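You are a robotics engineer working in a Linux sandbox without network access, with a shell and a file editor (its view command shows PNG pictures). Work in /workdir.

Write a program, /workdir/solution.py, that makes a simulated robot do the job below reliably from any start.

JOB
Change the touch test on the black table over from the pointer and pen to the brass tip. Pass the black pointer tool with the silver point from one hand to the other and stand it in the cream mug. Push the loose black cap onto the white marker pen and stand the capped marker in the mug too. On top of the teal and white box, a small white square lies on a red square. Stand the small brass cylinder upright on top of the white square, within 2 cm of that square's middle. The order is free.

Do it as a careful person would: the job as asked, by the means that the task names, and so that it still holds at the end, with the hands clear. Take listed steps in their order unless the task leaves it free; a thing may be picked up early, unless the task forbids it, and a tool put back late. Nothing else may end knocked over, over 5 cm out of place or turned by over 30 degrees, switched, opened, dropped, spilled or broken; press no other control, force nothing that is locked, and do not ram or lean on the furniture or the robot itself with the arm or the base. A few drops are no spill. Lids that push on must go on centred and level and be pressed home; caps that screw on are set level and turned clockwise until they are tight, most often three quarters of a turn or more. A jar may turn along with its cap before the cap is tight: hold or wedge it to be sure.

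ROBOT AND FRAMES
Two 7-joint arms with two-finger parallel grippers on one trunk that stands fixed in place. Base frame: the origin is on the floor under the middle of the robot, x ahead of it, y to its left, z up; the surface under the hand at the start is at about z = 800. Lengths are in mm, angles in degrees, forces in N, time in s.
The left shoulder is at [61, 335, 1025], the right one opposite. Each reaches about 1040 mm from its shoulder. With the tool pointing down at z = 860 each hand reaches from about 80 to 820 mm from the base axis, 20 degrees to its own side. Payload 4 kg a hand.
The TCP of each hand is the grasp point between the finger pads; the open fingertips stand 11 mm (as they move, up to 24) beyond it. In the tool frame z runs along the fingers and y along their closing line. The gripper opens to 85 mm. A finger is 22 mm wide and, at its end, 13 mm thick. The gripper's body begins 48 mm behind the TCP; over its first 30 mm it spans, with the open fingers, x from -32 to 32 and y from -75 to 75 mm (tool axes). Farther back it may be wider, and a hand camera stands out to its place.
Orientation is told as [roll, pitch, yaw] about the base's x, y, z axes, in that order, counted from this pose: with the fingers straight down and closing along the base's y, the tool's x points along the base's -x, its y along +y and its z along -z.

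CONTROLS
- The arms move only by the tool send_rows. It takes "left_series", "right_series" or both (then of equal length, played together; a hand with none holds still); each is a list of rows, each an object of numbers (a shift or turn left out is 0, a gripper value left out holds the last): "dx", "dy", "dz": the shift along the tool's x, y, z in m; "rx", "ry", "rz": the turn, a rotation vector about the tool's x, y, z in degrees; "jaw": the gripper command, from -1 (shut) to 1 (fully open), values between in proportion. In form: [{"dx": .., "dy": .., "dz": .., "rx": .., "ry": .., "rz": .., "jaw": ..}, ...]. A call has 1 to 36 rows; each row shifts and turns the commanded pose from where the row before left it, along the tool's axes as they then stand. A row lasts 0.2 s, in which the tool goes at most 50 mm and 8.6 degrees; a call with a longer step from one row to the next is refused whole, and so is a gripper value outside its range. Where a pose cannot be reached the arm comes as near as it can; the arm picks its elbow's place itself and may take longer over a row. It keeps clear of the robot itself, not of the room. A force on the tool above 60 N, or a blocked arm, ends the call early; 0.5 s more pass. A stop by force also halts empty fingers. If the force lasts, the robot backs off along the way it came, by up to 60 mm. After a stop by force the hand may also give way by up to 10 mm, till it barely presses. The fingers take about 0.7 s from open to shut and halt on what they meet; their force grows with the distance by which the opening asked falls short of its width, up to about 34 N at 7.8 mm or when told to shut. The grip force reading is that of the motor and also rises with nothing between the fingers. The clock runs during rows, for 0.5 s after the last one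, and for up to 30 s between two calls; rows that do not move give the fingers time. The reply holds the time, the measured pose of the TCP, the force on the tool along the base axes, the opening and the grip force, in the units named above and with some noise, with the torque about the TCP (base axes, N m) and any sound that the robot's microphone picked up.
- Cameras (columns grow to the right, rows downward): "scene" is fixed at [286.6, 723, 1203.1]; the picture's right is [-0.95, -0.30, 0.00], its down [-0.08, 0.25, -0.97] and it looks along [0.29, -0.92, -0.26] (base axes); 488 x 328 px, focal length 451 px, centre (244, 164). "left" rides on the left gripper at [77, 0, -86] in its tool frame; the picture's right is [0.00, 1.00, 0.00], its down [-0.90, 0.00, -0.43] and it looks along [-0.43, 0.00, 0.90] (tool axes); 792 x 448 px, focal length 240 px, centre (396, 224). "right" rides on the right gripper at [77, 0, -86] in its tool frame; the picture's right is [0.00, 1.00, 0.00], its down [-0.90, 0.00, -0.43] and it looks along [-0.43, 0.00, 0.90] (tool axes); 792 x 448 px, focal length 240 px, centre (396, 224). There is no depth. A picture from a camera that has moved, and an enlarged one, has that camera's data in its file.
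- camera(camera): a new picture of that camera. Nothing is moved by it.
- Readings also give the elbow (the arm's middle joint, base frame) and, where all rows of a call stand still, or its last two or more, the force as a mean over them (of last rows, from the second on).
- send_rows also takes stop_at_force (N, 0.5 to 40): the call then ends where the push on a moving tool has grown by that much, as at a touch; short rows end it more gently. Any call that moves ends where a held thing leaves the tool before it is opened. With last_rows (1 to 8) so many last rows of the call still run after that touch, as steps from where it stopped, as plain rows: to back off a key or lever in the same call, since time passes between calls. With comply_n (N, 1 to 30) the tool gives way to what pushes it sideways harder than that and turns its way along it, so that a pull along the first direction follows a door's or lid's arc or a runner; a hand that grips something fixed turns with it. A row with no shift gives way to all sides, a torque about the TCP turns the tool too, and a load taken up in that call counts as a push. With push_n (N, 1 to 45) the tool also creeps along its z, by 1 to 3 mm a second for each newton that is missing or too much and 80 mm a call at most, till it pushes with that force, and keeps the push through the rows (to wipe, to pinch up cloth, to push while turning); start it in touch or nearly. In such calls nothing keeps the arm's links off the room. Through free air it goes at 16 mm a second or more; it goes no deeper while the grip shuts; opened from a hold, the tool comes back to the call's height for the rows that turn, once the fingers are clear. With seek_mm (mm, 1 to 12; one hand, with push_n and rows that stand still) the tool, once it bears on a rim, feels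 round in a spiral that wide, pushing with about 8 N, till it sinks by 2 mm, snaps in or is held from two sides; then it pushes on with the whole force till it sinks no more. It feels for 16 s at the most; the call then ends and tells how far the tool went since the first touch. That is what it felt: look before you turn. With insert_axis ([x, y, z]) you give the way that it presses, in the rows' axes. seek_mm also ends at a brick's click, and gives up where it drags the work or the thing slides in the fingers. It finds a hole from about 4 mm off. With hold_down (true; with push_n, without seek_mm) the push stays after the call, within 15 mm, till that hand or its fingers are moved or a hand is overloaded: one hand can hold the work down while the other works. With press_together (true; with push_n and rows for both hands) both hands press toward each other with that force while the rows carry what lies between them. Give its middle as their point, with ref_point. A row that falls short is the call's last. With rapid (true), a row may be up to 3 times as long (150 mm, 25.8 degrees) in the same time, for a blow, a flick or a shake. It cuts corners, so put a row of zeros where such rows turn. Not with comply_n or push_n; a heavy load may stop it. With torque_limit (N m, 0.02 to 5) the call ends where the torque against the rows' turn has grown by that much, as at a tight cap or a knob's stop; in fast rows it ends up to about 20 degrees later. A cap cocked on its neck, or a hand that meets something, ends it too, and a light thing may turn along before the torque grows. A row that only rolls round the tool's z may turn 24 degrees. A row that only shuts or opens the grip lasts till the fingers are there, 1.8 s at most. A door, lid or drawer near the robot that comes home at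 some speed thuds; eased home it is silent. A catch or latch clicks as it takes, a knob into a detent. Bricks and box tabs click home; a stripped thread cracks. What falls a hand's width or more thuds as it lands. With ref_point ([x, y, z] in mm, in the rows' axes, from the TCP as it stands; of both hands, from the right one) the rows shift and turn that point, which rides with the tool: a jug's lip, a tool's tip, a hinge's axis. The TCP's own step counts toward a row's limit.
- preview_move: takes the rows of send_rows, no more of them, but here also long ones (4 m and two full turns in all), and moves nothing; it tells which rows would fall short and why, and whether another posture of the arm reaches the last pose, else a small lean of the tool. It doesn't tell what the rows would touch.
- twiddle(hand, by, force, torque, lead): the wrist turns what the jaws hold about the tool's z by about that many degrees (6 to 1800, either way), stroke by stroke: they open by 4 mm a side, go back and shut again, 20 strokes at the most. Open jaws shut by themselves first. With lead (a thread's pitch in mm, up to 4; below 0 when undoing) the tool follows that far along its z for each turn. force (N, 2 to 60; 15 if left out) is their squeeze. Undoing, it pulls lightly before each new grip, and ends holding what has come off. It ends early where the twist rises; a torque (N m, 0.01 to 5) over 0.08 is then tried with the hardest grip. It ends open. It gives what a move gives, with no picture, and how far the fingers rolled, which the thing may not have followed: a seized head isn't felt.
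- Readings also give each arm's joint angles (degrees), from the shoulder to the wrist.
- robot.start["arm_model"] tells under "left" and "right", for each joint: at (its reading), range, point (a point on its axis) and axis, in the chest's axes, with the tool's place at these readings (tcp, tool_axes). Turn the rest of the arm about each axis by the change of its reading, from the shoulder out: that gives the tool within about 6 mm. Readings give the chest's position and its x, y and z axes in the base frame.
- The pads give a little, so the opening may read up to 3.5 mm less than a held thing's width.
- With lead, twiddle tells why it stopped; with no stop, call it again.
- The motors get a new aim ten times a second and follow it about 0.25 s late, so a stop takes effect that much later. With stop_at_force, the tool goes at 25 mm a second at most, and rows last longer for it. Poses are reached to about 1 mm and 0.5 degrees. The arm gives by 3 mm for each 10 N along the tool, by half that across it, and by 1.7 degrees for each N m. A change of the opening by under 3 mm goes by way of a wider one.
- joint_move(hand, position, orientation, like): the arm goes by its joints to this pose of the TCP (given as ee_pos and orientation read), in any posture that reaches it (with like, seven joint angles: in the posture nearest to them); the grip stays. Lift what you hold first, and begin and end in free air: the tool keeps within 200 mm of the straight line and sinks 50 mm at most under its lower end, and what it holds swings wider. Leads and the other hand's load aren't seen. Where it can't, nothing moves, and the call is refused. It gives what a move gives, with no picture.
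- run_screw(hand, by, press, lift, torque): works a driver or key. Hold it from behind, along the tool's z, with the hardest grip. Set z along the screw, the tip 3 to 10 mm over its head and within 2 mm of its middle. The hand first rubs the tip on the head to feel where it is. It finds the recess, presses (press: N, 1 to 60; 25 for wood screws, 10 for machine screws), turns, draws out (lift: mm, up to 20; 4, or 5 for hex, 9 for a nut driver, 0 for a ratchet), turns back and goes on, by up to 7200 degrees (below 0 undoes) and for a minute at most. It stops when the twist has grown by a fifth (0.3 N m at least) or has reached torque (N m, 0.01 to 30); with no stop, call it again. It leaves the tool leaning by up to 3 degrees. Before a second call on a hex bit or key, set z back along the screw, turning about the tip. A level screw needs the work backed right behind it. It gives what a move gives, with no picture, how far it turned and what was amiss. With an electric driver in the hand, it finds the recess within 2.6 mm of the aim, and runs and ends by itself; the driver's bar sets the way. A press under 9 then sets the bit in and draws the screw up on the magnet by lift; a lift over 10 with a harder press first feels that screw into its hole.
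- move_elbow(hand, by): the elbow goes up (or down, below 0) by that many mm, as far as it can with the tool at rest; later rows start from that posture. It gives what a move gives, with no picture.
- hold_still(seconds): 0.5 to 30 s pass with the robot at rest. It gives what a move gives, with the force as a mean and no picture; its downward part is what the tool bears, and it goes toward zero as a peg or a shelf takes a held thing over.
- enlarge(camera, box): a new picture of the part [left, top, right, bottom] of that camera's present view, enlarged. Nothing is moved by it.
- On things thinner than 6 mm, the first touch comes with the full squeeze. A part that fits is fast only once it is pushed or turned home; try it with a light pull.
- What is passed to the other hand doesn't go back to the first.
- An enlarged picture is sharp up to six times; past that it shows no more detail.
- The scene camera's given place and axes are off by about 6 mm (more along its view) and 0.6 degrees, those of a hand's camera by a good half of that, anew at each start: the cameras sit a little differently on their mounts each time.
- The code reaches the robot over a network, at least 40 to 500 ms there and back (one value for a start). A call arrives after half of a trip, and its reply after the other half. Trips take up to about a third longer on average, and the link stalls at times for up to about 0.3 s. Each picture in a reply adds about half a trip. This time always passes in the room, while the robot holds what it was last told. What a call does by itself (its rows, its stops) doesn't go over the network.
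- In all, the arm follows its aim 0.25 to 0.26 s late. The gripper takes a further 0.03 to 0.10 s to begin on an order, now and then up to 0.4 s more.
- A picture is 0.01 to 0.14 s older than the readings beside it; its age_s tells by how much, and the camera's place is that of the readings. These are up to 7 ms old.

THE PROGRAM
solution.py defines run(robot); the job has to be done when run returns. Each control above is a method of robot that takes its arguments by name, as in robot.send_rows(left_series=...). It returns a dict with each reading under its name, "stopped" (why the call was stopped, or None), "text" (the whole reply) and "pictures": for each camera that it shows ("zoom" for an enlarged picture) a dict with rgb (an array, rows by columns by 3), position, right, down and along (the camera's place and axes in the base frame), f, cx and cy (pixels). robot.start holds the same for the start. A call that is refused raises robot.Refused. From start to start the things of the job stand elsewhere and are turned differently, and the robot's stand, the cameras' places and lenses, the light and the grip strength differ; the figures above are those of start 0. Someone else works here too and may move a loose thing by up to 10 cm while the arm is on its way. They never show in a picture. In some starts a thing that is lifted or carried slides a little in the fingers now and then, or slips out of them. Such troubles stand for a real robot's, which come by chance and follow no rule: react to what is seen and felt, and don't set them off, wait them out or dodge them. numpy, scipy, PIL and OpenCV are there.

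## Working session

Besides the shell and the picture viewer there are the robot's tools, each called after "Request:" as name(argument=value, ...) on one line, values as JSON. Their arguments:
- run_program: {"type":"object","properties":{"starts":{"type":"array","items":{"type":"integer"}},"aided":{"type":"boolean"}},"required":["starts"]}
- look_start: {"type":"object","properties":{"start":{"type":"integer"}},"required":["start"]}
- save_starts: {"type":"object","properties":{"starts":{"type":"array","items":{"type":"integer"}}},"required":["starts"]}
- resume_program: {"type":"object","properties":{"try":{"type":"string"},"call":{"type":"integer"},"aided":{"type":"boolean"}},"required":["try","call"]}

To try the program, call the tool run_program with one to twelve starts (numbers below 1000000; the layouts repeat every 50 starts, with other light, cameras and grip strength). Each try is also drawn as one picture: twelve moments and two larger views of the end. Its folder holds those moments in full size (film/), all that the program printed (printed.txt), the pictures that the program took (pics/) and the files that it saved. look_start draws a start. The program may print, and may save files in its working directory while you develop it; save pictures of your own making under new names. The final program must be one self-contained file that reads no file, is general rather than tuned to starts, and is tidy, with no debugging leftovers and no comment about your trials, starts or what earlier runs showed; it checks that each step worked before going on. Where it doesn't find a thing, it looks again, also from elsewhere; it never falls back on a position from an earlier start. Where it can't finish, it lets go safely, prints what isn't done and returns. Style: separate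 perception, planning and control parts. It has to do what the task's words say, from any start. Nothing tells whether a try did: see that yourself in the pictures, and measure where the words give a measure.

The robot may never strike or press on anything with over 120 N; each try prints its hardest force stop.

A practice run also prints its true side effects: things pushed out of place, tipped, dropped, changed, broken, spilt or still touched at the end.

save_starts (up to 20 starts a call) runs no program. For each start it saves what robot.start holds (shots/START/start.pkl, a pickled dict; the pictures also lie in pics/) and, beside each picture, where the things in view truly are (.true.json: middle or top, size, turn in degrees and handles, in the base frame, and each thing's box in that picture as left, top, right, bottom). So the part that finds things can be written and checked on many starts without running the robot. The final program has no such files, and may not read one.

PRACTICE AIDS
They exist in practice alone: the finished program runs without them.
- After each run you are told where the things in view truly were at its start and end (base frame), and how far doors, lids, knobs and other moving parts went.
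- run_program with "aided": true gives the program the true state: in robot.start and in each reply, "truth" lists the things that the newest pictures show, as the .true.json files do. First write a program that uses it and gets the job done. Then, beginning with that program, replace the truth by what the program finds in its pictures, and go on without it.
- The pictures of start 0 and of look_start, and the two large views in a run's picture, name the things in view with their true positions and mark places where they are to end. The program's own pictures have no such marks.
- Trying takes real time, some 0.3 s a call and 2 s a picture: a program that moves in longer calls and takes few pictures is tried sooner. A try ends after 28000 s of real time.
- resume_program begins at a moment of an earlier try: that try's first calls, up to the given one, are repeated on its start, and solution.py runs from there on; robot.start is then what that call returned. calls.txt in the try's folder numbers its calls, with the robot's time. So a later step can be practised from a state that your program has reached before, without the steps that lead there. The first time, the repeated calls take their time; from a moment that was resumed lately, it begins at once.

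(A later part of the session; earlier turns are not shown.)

```bash
cd /workdir; wc -l parts/*.py; ls runs | tail -5; cat parts/50_skills.py
```

```text
    21 parts/00_head.py
   125 parts/10_geometry.py
   154 parts/20_view.py
   161 parts/22_shapes.py
   266 parts/24_fit.py
   218 parts/30_space.py
   445 parts/32_plans.py
   165 parts/40_control.py
   560 parts/50_skills.py
   239 parts/60_job.py
  2354 total
033_start29
033_start56
033_start62
033_start67
033_start73
# --- skills: moving about, keeping track of things, picking, putting and meeting ------

WORK_AREA = (280, 1020, -480, 300)
ANYWHERE = (0, 1500, -1000, 1000)
BOX_AREA = (500, 900, 50, 450)
SURVEY = [{"left": tool_pose((400, 170, 1040), 0, 0, -90), "right": tool_pose((400, -200, 1040), 0, 0, 90)},
          {"left": tool_pose((420, 110, 1020), 20, -20, 0), "right": tool_pose((420, -220, 1020), 20, 10, 0)},
          {"left": tool_pose((600, 40, 1020), 35, -25, -10), "right": tool_pose((620, -230, 1020), 35, 10, 0)}]
LEAST_SCORE = {POINTER: 0.28, MARKER: 0.28, CAPPED: 0.28, CAP: 0.30, BRASS: 0.32, MUG: 0.36,
               BOX: 0.45, WHITE_SQUARE: 0.34}
EXPECTED_BONUS = DOUBT = 0.08
LEAST_HELD_SCORE = 0.19
GIVE = 0.7    # mm that a hand steps aside for each newton that pushes it sideways
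LOOSE_THINGS = (MUG, MARKER, CAPPED, POINTER, BRASS, CAP)


def outline_points(shape, pose):
    return np.vstack([apply(pose, shape.points), along(pose, shape.length)])


def spots_over(area, counts):
    """Middles of the cells into which an area of the table is cut."""
    x, y = grid(*[np.linspace(low, high, 2 * count + 1)[1::2] for low, high, count in zip(area[::2], area[1::2], counts)])
    return np.column_stack([x, y, np.full(len(x), TABLE_Z)])


class Skills:
    """Steps that join perception, planning and control; each raises Trouble if it does not work."""

    def __init__(self, robot):
        self.arms = Arms(robot)
        self.eyes = Eyes(self.arms)
        self.scene = Scene()
        self.placed = set()
        self.first_hand = {}
        self.failed_picks = []

    # Moving about

    def body(self, hand, opening=None):
        return hand_spheres(max(self.arms.opening(hand), opening or 0.0), self.scene.loads.get(hand))

    def arm_solids(self, hand, tool=None):
        """An arm as an obstacle, where it is or with its hand at tool."""
        tool, elbow = (self.arms.tool(hand), self.arms.elbow(hand)) if tool is None else (tool, None)
        return arm_solids(hand, tool, self.arms.opening(hand), self.scene.loads.get(hand), elbow)

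    def ways(self, hand, goal, others, opening):
        return routes(hand, self.arms.tool(hand), goal, self.body(hand, opening), self.scene.solids() + others)

    def route(self, hand, goal, others, onward=(), opening=None):
        """Waypoints that lead past the other solids to a goal from which the hand can go onward, or None."""
        ways = self.ways(hand, goal, others, opening)
        return next((way[1:] for way in ways[:3] if self.arms.can_follow(hand, [*way[1:], *onward])), None)

    def follow(self, hand, waypoints, opening=None):
        loaded = hand in self.scene.loads
        self.arms.move(hand, waypoints, None if loaded else opening, step=20.0 if loaded else 45.0)
        self.check_holds()

    def travel(self, hand, goal, onward=(), opening=None):
        """Take a hand to a goal; returns whether there was a way."""
        waypoints = self.route(hand, goal, self.arm_solids(OTHER[hand]), onward, opening)
        if waypoints:
            self.follow(hand, waypoints, opening)
        return bool(waypoints)

    def go_home(self, hand, home=HOME):
        for rise in (0, 60, 120, 0, 60):
            goal = shifted(home[hand], rise * Z)
            if distance_between(self.arms.tool(hand), goal) < 30 or self.travel(hand, goal):
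                return
            if self.arms.tool(hand)[2, 3] < ASIDE[hand][2, 3]:
                self.arms.feel(hand, backed_off(self.arms.tool(hand), 35), 10.0)
        raise Trouble(f"the {hand} hand finds no way back")

    def room_for(self, plan, tool):
        """The gap between a hand at work on a plan and the other arm with its hand at tool."""
        body, other = self.body(plan.hand, plan.opening), self.arm_solids(OTHER[plan.hand], tool)
        return clearance(np.array([plan.hover, plan.tool]), body, other, plan.hand, 100.0).min()

    def homes(self, hand):
        """Where a hand may wait, with the room that it is to leave there; a load stays low and far from the edges."""
        return [(WAITING, 40)] * (hand in self.scene.loads) + [(HOME, 70), (ASIDE, 10)]

    def make_way(self, plan):
        other = OTHER[plan.hand]
        roomy = (home for home, room in self.homes(other) if self.room_for(plan, home[other]) > room)
        self.go_home(other, next(roomy, ASIDE))

    def first_that(self, works, plans, most=8, shunned=()):
        """The first plan for which works is true; plans much like one that has failed are passed over."""
        failed = []
        for plan in plans:
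            if all(other.hand != plan.hand or distance_between(other.tool, plan.tool) > 25 for other in [*shunned, *failed]):
                if works(plan):
                    return plan
                failed.append(plan)
                if len(failed) == most:
                    break
        raise NoWay("no way was found to get there")

    def approach(self, plan):
        """Take a hand to a plan's hover, with the other hand out of its way; returns whether there was a way."""
        hand, other = plan.hand, OTHER[plan.hand]
        opening = None if hand in self.scene.loads else plan.opening
        if self.room_for(plan, self.arms.tool(other)) > 25 and self.travel(hand, plan.hover, [plan.tool], opening):
            return True
        for home, room in self.homes(other):
            if (distance_between(self.arms.tool(other), home[other]) > 30 and self.room_for(plan, home[other]) > room
                    and self.ways(hand, plan.hover, self.arm_solids(other, home[other]), opening)):
                self.go_home(other, home)
                return self.travel(hand, plan.hover, [plan.tool], opening)
        return False

    def regroup(self):
        """Take both arms aside and into their plain postures."""
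        for hand in HANDS:
            self.go_home(hand, ASIDE)
            self.arms.unwind(hand)

    def back_off(self, hand, distance=60.0):
        self.arms.move(hand, [backed_off(self.arms.tool(hand), distance)], step=20.0)

    def note_losses(self):
        """Forget loads that are no longer between the fingers; returns their shapes."""
        lost = []
        for hand, load in list(self.scene.loads.items()):
            if self.arms.opening(hand) < 2 * load.shape.radius - 5.5 or "left the tool" in str(self.arms.reply.get("stopped")):
                self.arms.wait()
            if self.arms.opening(hand) < 3:
                del self.scene.loads[hand]
                pose = self.arms.just_passed(hand) @ load.grip
                self.scene.last_seen[load.shape] = shifted(pose, (TABLE_Z - load.shape.middle(pose)[2]) * Z)
                lost.append(load.shape)
                self.arms.set_opening(hand, 10.0)
        return lost

    def check_holds(self):
        for shape in self.note_losses():
            raise Trouble(f"the {shape.name} slipped out of the fingers")

    def grips(self, hand, shape):
        return -4.5 < self.arms.opening(hand) - 2 * shape.radius < 4

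    # Keeping track of things

    def survey(self):
        """Views of the whole table, with which the cameras are calibrated."""
        views = [self.eyes.view(hand, self.arms.robot.start["pictures"][hand]) for hand in HANDS]
        for poses in SURVEY:
            if self.arms.send({hand: self.arms.path(hand, [poses[hand]], 45.0) for hand in HANDS}):
                break
            views += [self.eyes.wide(hand) for hand in HANDS]
            for hand in HANDS if poses is SURVEY[0] else ():
                self.arms.unwind(hand)
        self.eyes.mount_errors = calibrate(views)
        return views

    def is_explained(self, shape, fit, views):
        """Whether something else that is known accounts for a find."""
        middle = shape.middle(fit[0])
        for other, pose in self.scene.poses.items():
            if shape is MUG and other in LOOSE_THINGS:
                continue
            if other is not shape and any(solid.distance(middle) < 0 for solid in self.scene.solids_of(other)):
                if other in self.placed or other not in LOOSE_THINGS:
                    return True
                if fit_resting(other, pose, views, 3.0, 1.0)[1] - LEAST_SCORE[other] > fit[1] - LEAST_SCORE[shape] - 0.1:
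                    return True
        return False

    def candidates(self, shape, views, area):
        """Fits (pose, score) of a thing on whatever it may rest on."""
        poses = self.scene.poses
        if shape is BOX:
            return [(pose @ turn(Z, 180 * (pose[0, 0] < 0)), score) for pose, score in search(BOX, views, area, count=3)]
        if shape is WHITE_SQUARE:
            return search(shape, views, area, poses[BOX][2, 3], 3)
        found = search(shape, views, self.scene.on_table(area))
        for support, reach in ((BOX, (-98, 98, -152, 152)), (WHITE_SQUARE, (-15, 15, -15, 15))):
            if shape in self.scene.last_seen and support in poses:
                found += search(shape, views, np.repeat(poses[support][:2, 3], 2) + reach, poses[support][2, 3], 2)
        found = sorted((fit for fit in found if fit[1] > LEAST_SCORE[shape] - DOUBT), key=lambda fit: -fit[1])
        return list(itertools.islice((fit for fit in found if not self.is_explained(shape, fit, views)), 3))

    def second_look(self, shape, fit, views):
        """A doubtful find, judged anew with an enlargement if a camera is still in place."""
        pose, score = fit
        wides = [view for view in views_of(shape, pose, views) if self.eyes.is_current(view)]
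        if score > LEAST_SCORE[shape] + 2 * DOUBT or not wides:
            return fit
        return fit_resting(shape, pose, views + self.eyes.close(wides[0], outline_points(shape, pose)), reach=3.0)

    def recognise(self, shape, views, area, doubt=0.0):
        """Look for a resting thing where it was and within an area; returns whether it was found."""
        scene = self.scene
        pose, score, before = None, 0.0, scene.poses.get(shape, scene.last_seen.get(shape))
        if shape in scene.poses:
            pose, score = fit_resting(shape, before, views)
            pose, score = pose if score > LEAST_SCORE[shape] else before, score + EXPECTED_BONUS
        for fit in self.candidates(shape, views, area):
            if fit[1] > score:
                pose, score = best_fit([(pose, score), self.second_look(shape, fit, views)])
        if score < LEAST_SCORE[shape] + doubt:
            return False
        moved = shape not in scene.poses or distance_between(pose, before) > 10
        if pose is not before:
            pose = fit_resting(shape, pose, views, reach=1.5, finest=0.3)[0]
        scene.poses[shape] = way_round(shape, pose, before) if shape in (BRASS, CAP) else pose
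        scene.last_seen.pop(shape, None)
        if shape is MUG and moved:
            scene.handle = handle_bearing(scene.poses[MUG], views)
            for inside in self.placed & {POINTER, CAPPED}:
                scene.poses[inside] = shifted(scene.poses[inside], (pose - before)[:3, 3])
        return True

    def look(self, hand, shape, pose):
        wide = self.eyes.wide(hand)
        return [wide] + self.eyes.close(wide, outline_points(shape, pose))

    def watch(self, hand, point, keep_from=(), **wishes):
        """Take a hand to where its camera sees a point."""
        screens = self.scene.solids() + list(keep_from)
        solids = screens + self.arm_solids(OTHER[hand])
        opening = None if hand in self.scene.loads else FULL_OPENING
        plans = look_plans(hand, self.arms.tool(hand), point, self.body(hand, opening), solids,
                           screens if keep_from else solids, **wishes)
        self.first_that(lambda plan: self.travel(hand, plan.tool, opening=opening), plans)

    def peer_at(self, point, **wishes):
        """Have the best placed hand look at a point, with the other one out of the way; returns that hand."""
        hand = min(HANDS, key=lambda h: np.linalg.norm(point - SHOULDER[h]) + 400 * (h in self.scene.loads))
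        other = OTHER[hand]
        far_off = (home for home, _ in self.homes(other) if np.linalg.norm((home[other][:3, 3] - point)[:2]) > 200)
        self.go_home(other, next(far_off, ASIDE))
        self.watch(hand, point, **wishes)
        return hand

    def find(self, shape):
        """Look for a thing whose place is not known: round where it was last, then all over the table."""
        if shape in self.scene.poses:
            return
        area, counts = (BOX_AREA, (1, 2)) if shape in (BOX, WHITE_SQUARE) else (self.scene.on_table(ANYWHERE), (3, 4))
        spots = spots_over(area, counts)
        first = shape.middle(self.scene.last_seen[shape]) if shape in self.scene.last_seen else spots.mean(0)
        ring_round = [first + 110 * heading(angle) for angle in (0, 120, 240)]
        views = []
        for spot in [first, first, *ring_round, *sorted(spots, key=lambda spot: np.linalg.norm(spot - first))]:
            spot = np.append(np.clip(spot[:2], area[::2], area[1::2]), spot[2])
            try:
                hand = self.peer_at(spot + 20 * Z, used=[view.eye for view in views[-1:]], slant=20)
            except Trouble:
                self.check_holds()
                continue
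            views.append(self.eyes.wide(hand))
            if self.recognise(shape, views[-1:], around(spot, 200)):
                return
        raise Trouble(f"the {shape.name} was not found")

    def confirm(self, shape, views):
        """Make sure that a thing is about where it was, and note its exact place."""
        reach = 40 if shape is WHITE_SQUARE else 120
        if not self.recognise(shape, views, around(shape.middle(self.scene.poses[shape]), reach)):
            self.scene.forget(shape)
            raise Trouble(f"the {shape.name} is no longer where it was")

    def follow_neighbours(self, shape, views):
        """Look for things near a thing that these views do not show in their known places."""
        poses = self.scene.poses
        for other in LOOSE_THINGS:
            if other is not shape and other in poses and other not in self.placed:
                middle = other.middle(poses[other])
                near = np.linalg.norm(middle - shape.middle(poses[shape])) < 170 + other.radius + other.length / 2
                if near and fit_resting(other, poses[other], views, 3.0, 1.0)[1] + EXPECTED_BONUS < LEAST_SCORE[other]:
                    self.recognise(other, views, around(middle, 120), DOUBT)

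    def measure_grip(self, hand, wides):
        """Measure how a thing sits in a hand, from enlargements of both cameras' views; returns whether it was seen."""
        load = self.scene.loads[hand]
        points = outline_points(load.shape, self.arms.tool(hand) @ load.grip)
        views = [view for wide in wides for view in self.eyes.close(wide, points)]
        grip, score = fit_held(load.shape, load.grip, views, hand) if views else (load.grip, 0.0)
        if score > LEAST_HELD_SCORE:
            load.grip = grip
        return score > LEAST_HELD_SCORE

    # Picking and putting

    def hover_over(self, shape, planner, shunned=()):
        """Take an empty hand to a plan's hover and look; returns the plan and its tool pose as the look corrects it."""
        def approach_alone(plan):
            self.set_aside(plan.hand)
            self.make_way(plan)
            return self.approach(plan)

        for _ in range(4):
            self.find(shape)
            plan, expected = self.first_that(approach_alone, planner(), shunned=shunned), dict(self.scene.poses)
            views = self.look(plan.hand, shape, expected[shape])
            self.confirm(shape, views)
            self.follow_neighbours(shape, views)
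            if all(distance_between(self.scene.poses[thing], pose) < 12 for thing, pose in expected.items()):
                return plan, self.scene.poses[shape] @ inverse(expected[shape]) @ plan.tool
        raise Trouble(f"things round the {shape.name} do not stay in one place")

    def shove(self, shape, hands):
        """Push a thing that cannot be grasped where it is a little way along the table."""
        plan, start = self.hover_over(shape, lambda: cheapest_first(shove_plans(self.scene, hand, shape) for hand in hands))
        hand = plan.hand
        self.arms.settle(hand, shifted(start, 40 * Z))
        if not self.arms.feel(hand, start, 4.0):
            self.first_hand.setdefault(shape, hand)
            self.arms.feel(hand, shifted(start, plan.stroke), 6.0)
        eased = shifted(self.arms.tool(hand), -0.1 * plan.stroke)
        self.scene.forget(shape)
        self.arms.move(hand, [eased, shifted(eased, 70 * Z)])

    def pick(self, shape, planner):
        """Pick a thing up by the first of planner()'s plans that can be carried out; returns the hand."""
        shunned, self.failed_picks = self.failed_picks, []
        plan, goal = self.hover_over(shape, planner, shunned)
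        hand = plan.hand
        self.arms.move(hand, [backed_off(goal, 45)])
        self.arms.settle(hand, backed_off(goal, 45))
        if self.arms.feel(hand, goal, 5.0) and distance_between(self.arms.tool(hand), goal) > 4:
            self.failed_picks = [*shunned, plan]
            self.back_off(hand)
            raise Trouble(f"the hand met something on its way to the {shape.name}")
        self.arms.settle(hand, goal)
        self.close_on(shape, plan)
        self.arms.move(hand, [shifted(goal, 10 * Z), backed_off(shifted(goal, 10 * Z), 40)])
        self.check_holds()
        return hand

    def close_on(self, shape, plan):
        """Shut the fingers on a resting thing, and feel and see whether they hold it as planned."""
        hand, poses = plan.hand, self.scene.poses
        self.arms.set_opening(hand, 0.0)
        self.first_hand.setdefault(shape, hand)
        held, slide = self.arms.tool(hand) @ plan.grip, 0.0
        if shape.length > 100:
            slide = slide_along(shape, held, self.eyes.wide(hand), LEAST_SCORE[shape])
        if not self.grips(hand, shape) or abs(slide) > 14:
            poses[shape] = held @ make_pose(slide * Z)
            self.arms.set_opening(hand, plan.opening)
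            self.back_off(hand)
            raise Trouble(f"the fingers did not close properly on the {shape.name}")
        del poses[shape]
        self.scene.loads[hand] = Load(shape, plan.grip @ make_pose(slide * Z))

    def lower(self, plan):
        """Lower a load until it touches; returns how far above its planned place it stopped."""
        self.arms.settle(plan.hand, plan.hover)
        self.arms.feel(plan.hand, shifted(plan.tool, -12 * Z), 3.0, gently=20.0)
        self.check_holds()
        return self.arms.tool(plan.hand)[2, 3] - plan.tool[2, 3]

    def let_go(self, plan):
        """Open the fingers a little and draw them back; the thing is taken to stay as it was held."""
        hand = plan.hand
        load = self.scene.loads.pop(hand)
        self.scene.poses[load.shape] = self.arms.tool(hand) @ load.grip
        self.arms.set_opening(hand, plan.opening)
        self.back_off(hand)

    def lay_down(self, hand, taker, choices):
        """Lay a held thing on a free part of the table, where the taker can pick it up in one of the chosen ways."""
        load = self.scene.loads[hand]
        goals, costs = table_goals(self.scene, taker, load, choices)
        plan = self.first_that(self.approach, put_plans(self.scene, hand, self.arms.tool(hand), load, goals, costs, 35))
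        self.lower(plan)
        self.let_go(plan)
        middle = load.shape.middle(self.scene.poses[load.shape])
        self.scene.forget(load.shape)
        self.recognise(load.shape, [self.eyes.wide(hand)], around(middle, 80))

    def set_aside(self, hand):
        if hand in self.scene.loads:
            self.lay_down(hand, hand, ANYHOW[self.scene.loads[hand].shape])

    def ways_to_take(self, shape, hands, wanted, helpers=()):
        """Plans to pick a thing up as wanted, or in any way in order to lay it down for a new grasp."""
        def plans(takers, choices, extra=0.0):
            for hand in takers:
                frames, costs = choices(hand)
                costs = costs + REGRASP_COST * (hand in self.scene.loads)
                yield pick_plans(self.scene, hand, self.arms.tool(hand), shape, (frames, costs + extra))

        direct = cheapest_first(plans(hands, wanted))
        dear = []
        for plan in direct:
            if plan.cost > REGRASP_COST + 0.5:
                dear = [plan]
                break
            yield plan
        yield from cheapest_first([dear, direct, *plans([*hands, *helpers], lambda _: ANYHOW[shape], REGRASP_COST)])

    def take(self, shape, hands, wanted, usable, helpers=()):
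        """Have one of these hands hold a thing in a usable way, laying it down for a new grasp if need be.

        wanted(hand) gives the grasps that suit what comes next; helpers may fetch what is out of reach.
        """
        for _ in range(5):
            try:
                hand = self.scene.holder(shape) or self.pick(shape, lambda: self.ways_to_take(shape, hands, wanted, helpers))
            except NoWay:
                self.shove(shape, [*hands, *helpers])
                continue
            if hand in hands and usable(hand, self.scene.loads[hand]):
                return hand
            hands = [min(hands, key=lambda taker: (wanted(taker)[1].min() + 0.5 * (taker != hand), taker != hand))]
            self.lay_down(hand, hands[0], wanted(hands[0]))
        raise Trouble(f"no usable grasp of the {shape.name} was found")

    def bring_over(self, hand, target, planner):
        """Carry a load to its hover over a target and have the other hand check both; returns the plan."""
        watcher, load = OTHER[hand], self.scene.loads[hand]
        self.find(target)
        plan, watched_at = self.first_that(self.approach, planner()), None
        for _ in range(4):
            if watched_at is None or distance_between(self.arms.tool(watcher), watched_at) > 10:
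                busy = [solid for tool in (plan.hover, plan.tool) for solid in arm_solids(hand, tool, plan.opening)]
                self.watch(watcher, load.shape.middle(plan.hover @ load.grip), busy, facing=plan.tool[:3, 1])
                watched_at = self.arms.tool(watcher)
            wides = [self.eyes.wide(h) for h in HANDS]
            self.measure_grip(hand, wides)
            points = outline_points(target, self.scene.poses[target])
            closes = [view for wide in wides for view in self.eyes.close(wide, points, 120.0)]
            self.confirm(target, [self.eyes.latest[watcher], *closes])
            before = self.arms.tool(hand)
            plan = self.first_that(self.approach, planner())
            if distance_between(plan.hover, before) < 30:
                return plan
        raise Trouble(f"the hand does not come to rest over the {target.name}")

    # Working with both hands

    def meet(self, plans):
        """Bring both hands to their hovers; returns the plan of the hand that is to come closer."""
        def approach_both(plan):
            holder, partner, load = plan.hand, plan.partner, self.scene.loads[plan.hand]
            in_the_way = self.room_for(plan, self.arms.tool(partner.hand)) < 10
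            if in_the_way and not self.travel(partner.hand, backed_off(partner.hover, 60)):
                self.make_way(plan)
            first = self.route(holder, plan.tool, self.arm_solids(partner.hand), [plan.tool @ make_pose(-70 * Z)])
            waiting = arm_solids(holder, plan.tool, self.arms.opening(holder), load)
            if not (first and self.route(partner.hand, partner.hover, waiting, [partner.tool], partner.opening)):
                return False
            self.follow(holder, first)
            return self.travel(partner.hand, partner.hover, [partner.tool], partner.opening)

        return self.first_that(approach_both, plans).partner

    def held_pose(self, hand):
        return self.arms.tool(hand) @ self.scene.loads[hand].grip

    def hand_on(self, giver, load):
        """Open the giver's fingers, draw them back and make sure that the other hand has the load."""
        del self.scene.loads[giver]
        self.scene.loads[OTHER[giver]] = load
        self.arms.set_opening(giver, 2 * load.shape.radius + 18)
        self.arms.move(giver, [self.arms.tool(giver) @ make_pose(-70 * Z)])
        self.check_holds()

    def take_over_pointer(self, giver):
        """Close the other hand on the held pointer; returns its load."""
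        receiver = OTHER[giver]
        plan = self.meet(handover_plans(self.scene, giver, self.scene.loads[giver]))
        expected = plan.tool @ plan.grip
        self.measure_grip(giver, [self.eyes.wide(hand) for hand in HANDS])
        change = self.held_pose(giver) @ inverse(expected)
        hover, goal = change @ plan.hover, change @ plan.tool
        holding = hand_solids(self.arms.tool(giver), self.arms.opening(giver))
        if clearance(np.array([hover, goal]), hand_spheres(plan.opening), holding).min() < 0:
            raise Trouble("the pointer has slid too far to be taken as planned")
        self.arms.move(receiver, [hover])
        self.arms.settle(receiver, hover)
        if not self.arms.feel(receiver, goal, 4.0):
            self.arms.settle(receiver, goal)
            self.arms.set_opening(receiver, 0.0)
        if not (self.grips(giver, POINTER) and self.grips(receiver, POINTER)):
            self.arms.set_opening(receiver, plan.opening)
            self.arms.move(receiver, [hover])
            raise Trouble(f"the {receiver} hand did not get hold of the pointer")
        return Load(POINTER, inverse(self.arms.tool(receiver)) @ self.held_pose(giver))

    def aim_cap(self, marker_hand):
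        """Line the cap up in front of the nib; returns the cap hand's pose with the cap home."""
        cap_hand, loads, arms = OTHER[marker_hand], self.scene.loads, self.arms
        for _ in range(4):
            before = arms.tool(cap_hand)
            arms.feel(cap_hand, shifted(before, -PEEK_DEPTH * self.held_pose(marker_hand)[:3, 2]), 4.0)
            self.check_holds()
            wides = [self.eyes.wide(hand) for hand in HANDS]
            measured = [self.measure_grip(hand, wides) for hand in HANDS]
            marker = self.held_pose(marker_hand)
            seats = marker @ seated(np.arange(0, 360, 0.5)) @ inverse(loads[cap_hand].grip)
            seat = seats[np.argmin(distance_between(seats, before, lever=1000.0))]
            peek, hover = shifted(seat, peek_shift(seat, marker[:3, 2])), shifted(seat, CAP_STANDOFF * marker[:3, 2])
            holding = hand_solids(arms.tool(marker_hand), arms.opening(marker_hand))
            fitting = clearance(np.array([peek, hover, seat]), hand_spheres(2 * CAP.radius), holding).min() > 0
            steady = distance_between(peek, before) < 15
            if not (fitting and all(measured) and loads[cap_hand].is_firm()):
                arms.move(cap_hand, [before])
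                raise Trouble("marker or cap has slid too far in the fingers")
            arms.move(cap_hand, [before, peek, hover] if steady else [before, peek])
            self.check_holds()
            if steady:
                arms.settle(cap_hand, hover)
                return seat
        raise Trouble("the cap could not be lined up with the marker")

    def press_cap(self, marker_hand):
        """Push the cap home, giving way sideways, and try it with a light pull; returns whether it is fast."""
        cap_hand, arms = OTHER[marker_hand], self.arms
        seat, axis = self.aim_cap(marker_hand), self.held_pose(marker_hand)[:3, 2]
        arms.nudge(cap_hand, np.zeros(3))
        unloaded, home = arms.force(cap_hand) - arms.force(marker_hand), seat - arms.tool(marker_hand)

        def reaction():
            return (arms.force(cap_hand) - arms.force(marker_hand) - unloaded) / 2

        def gap():
            return (arms.tool(cap_hand) - arms.tool(marker_hand) - home)[:3, 3] @ axis

        def advance(distance):
            sideways = reaction() - (reaction() @ axis) * axis
            arms.nudge(cap_hand, GIVE * sideways - distance * axis)
            self.check_holds()

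        arms.sounds = ""
        arms.feel(cap_hand, shifted(seat, 3 * axis), 6.0)
        fast = False
        if gap() < 25:
            for _ in range(26):
                if reaction() @ axis > 30 or gap() < -12 or "snap" in arms.sounds:
                    break
                advance(3.0)
            trial = 3.0 if "snap" in arms.sounds else 8.0
            for _ in range(14):
                advance(-max(0.6 * reaction() @ axis, 2.0))
                fast = reaction() @ axis < -trial
                if fast:
                    break
        if fast:
            advance(3.0)
        else:
            hover = shifted(arms.tool(cap_hand), (CAP_STANDOFF - gap()) * axis)
            arms.move(cap_hand, [hover, shifted(seat, peek_shift(seat, axis))], step=10.0)
        return fast

    def put_cap_on(self, marker_hand):
        """Bring the hands together and cap the marker; returns the cap hand's load."""
        cap_hand, loads = OTHER[marker_hand], self.scene.loads
        self.meet(capping_plans(self.scene, marker_hand, loads[marker_hand], loads[cap_hand]))
        if not (self.press_cap(marker_hand) or self.press_cap(marker_hand)):
            self.set_aside(cap_hand)
            raise Trouble("the cap did not go on")
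        return Load(CAPPED, loads[cap_hand].grip @ inverse(seated(0.0)))
```

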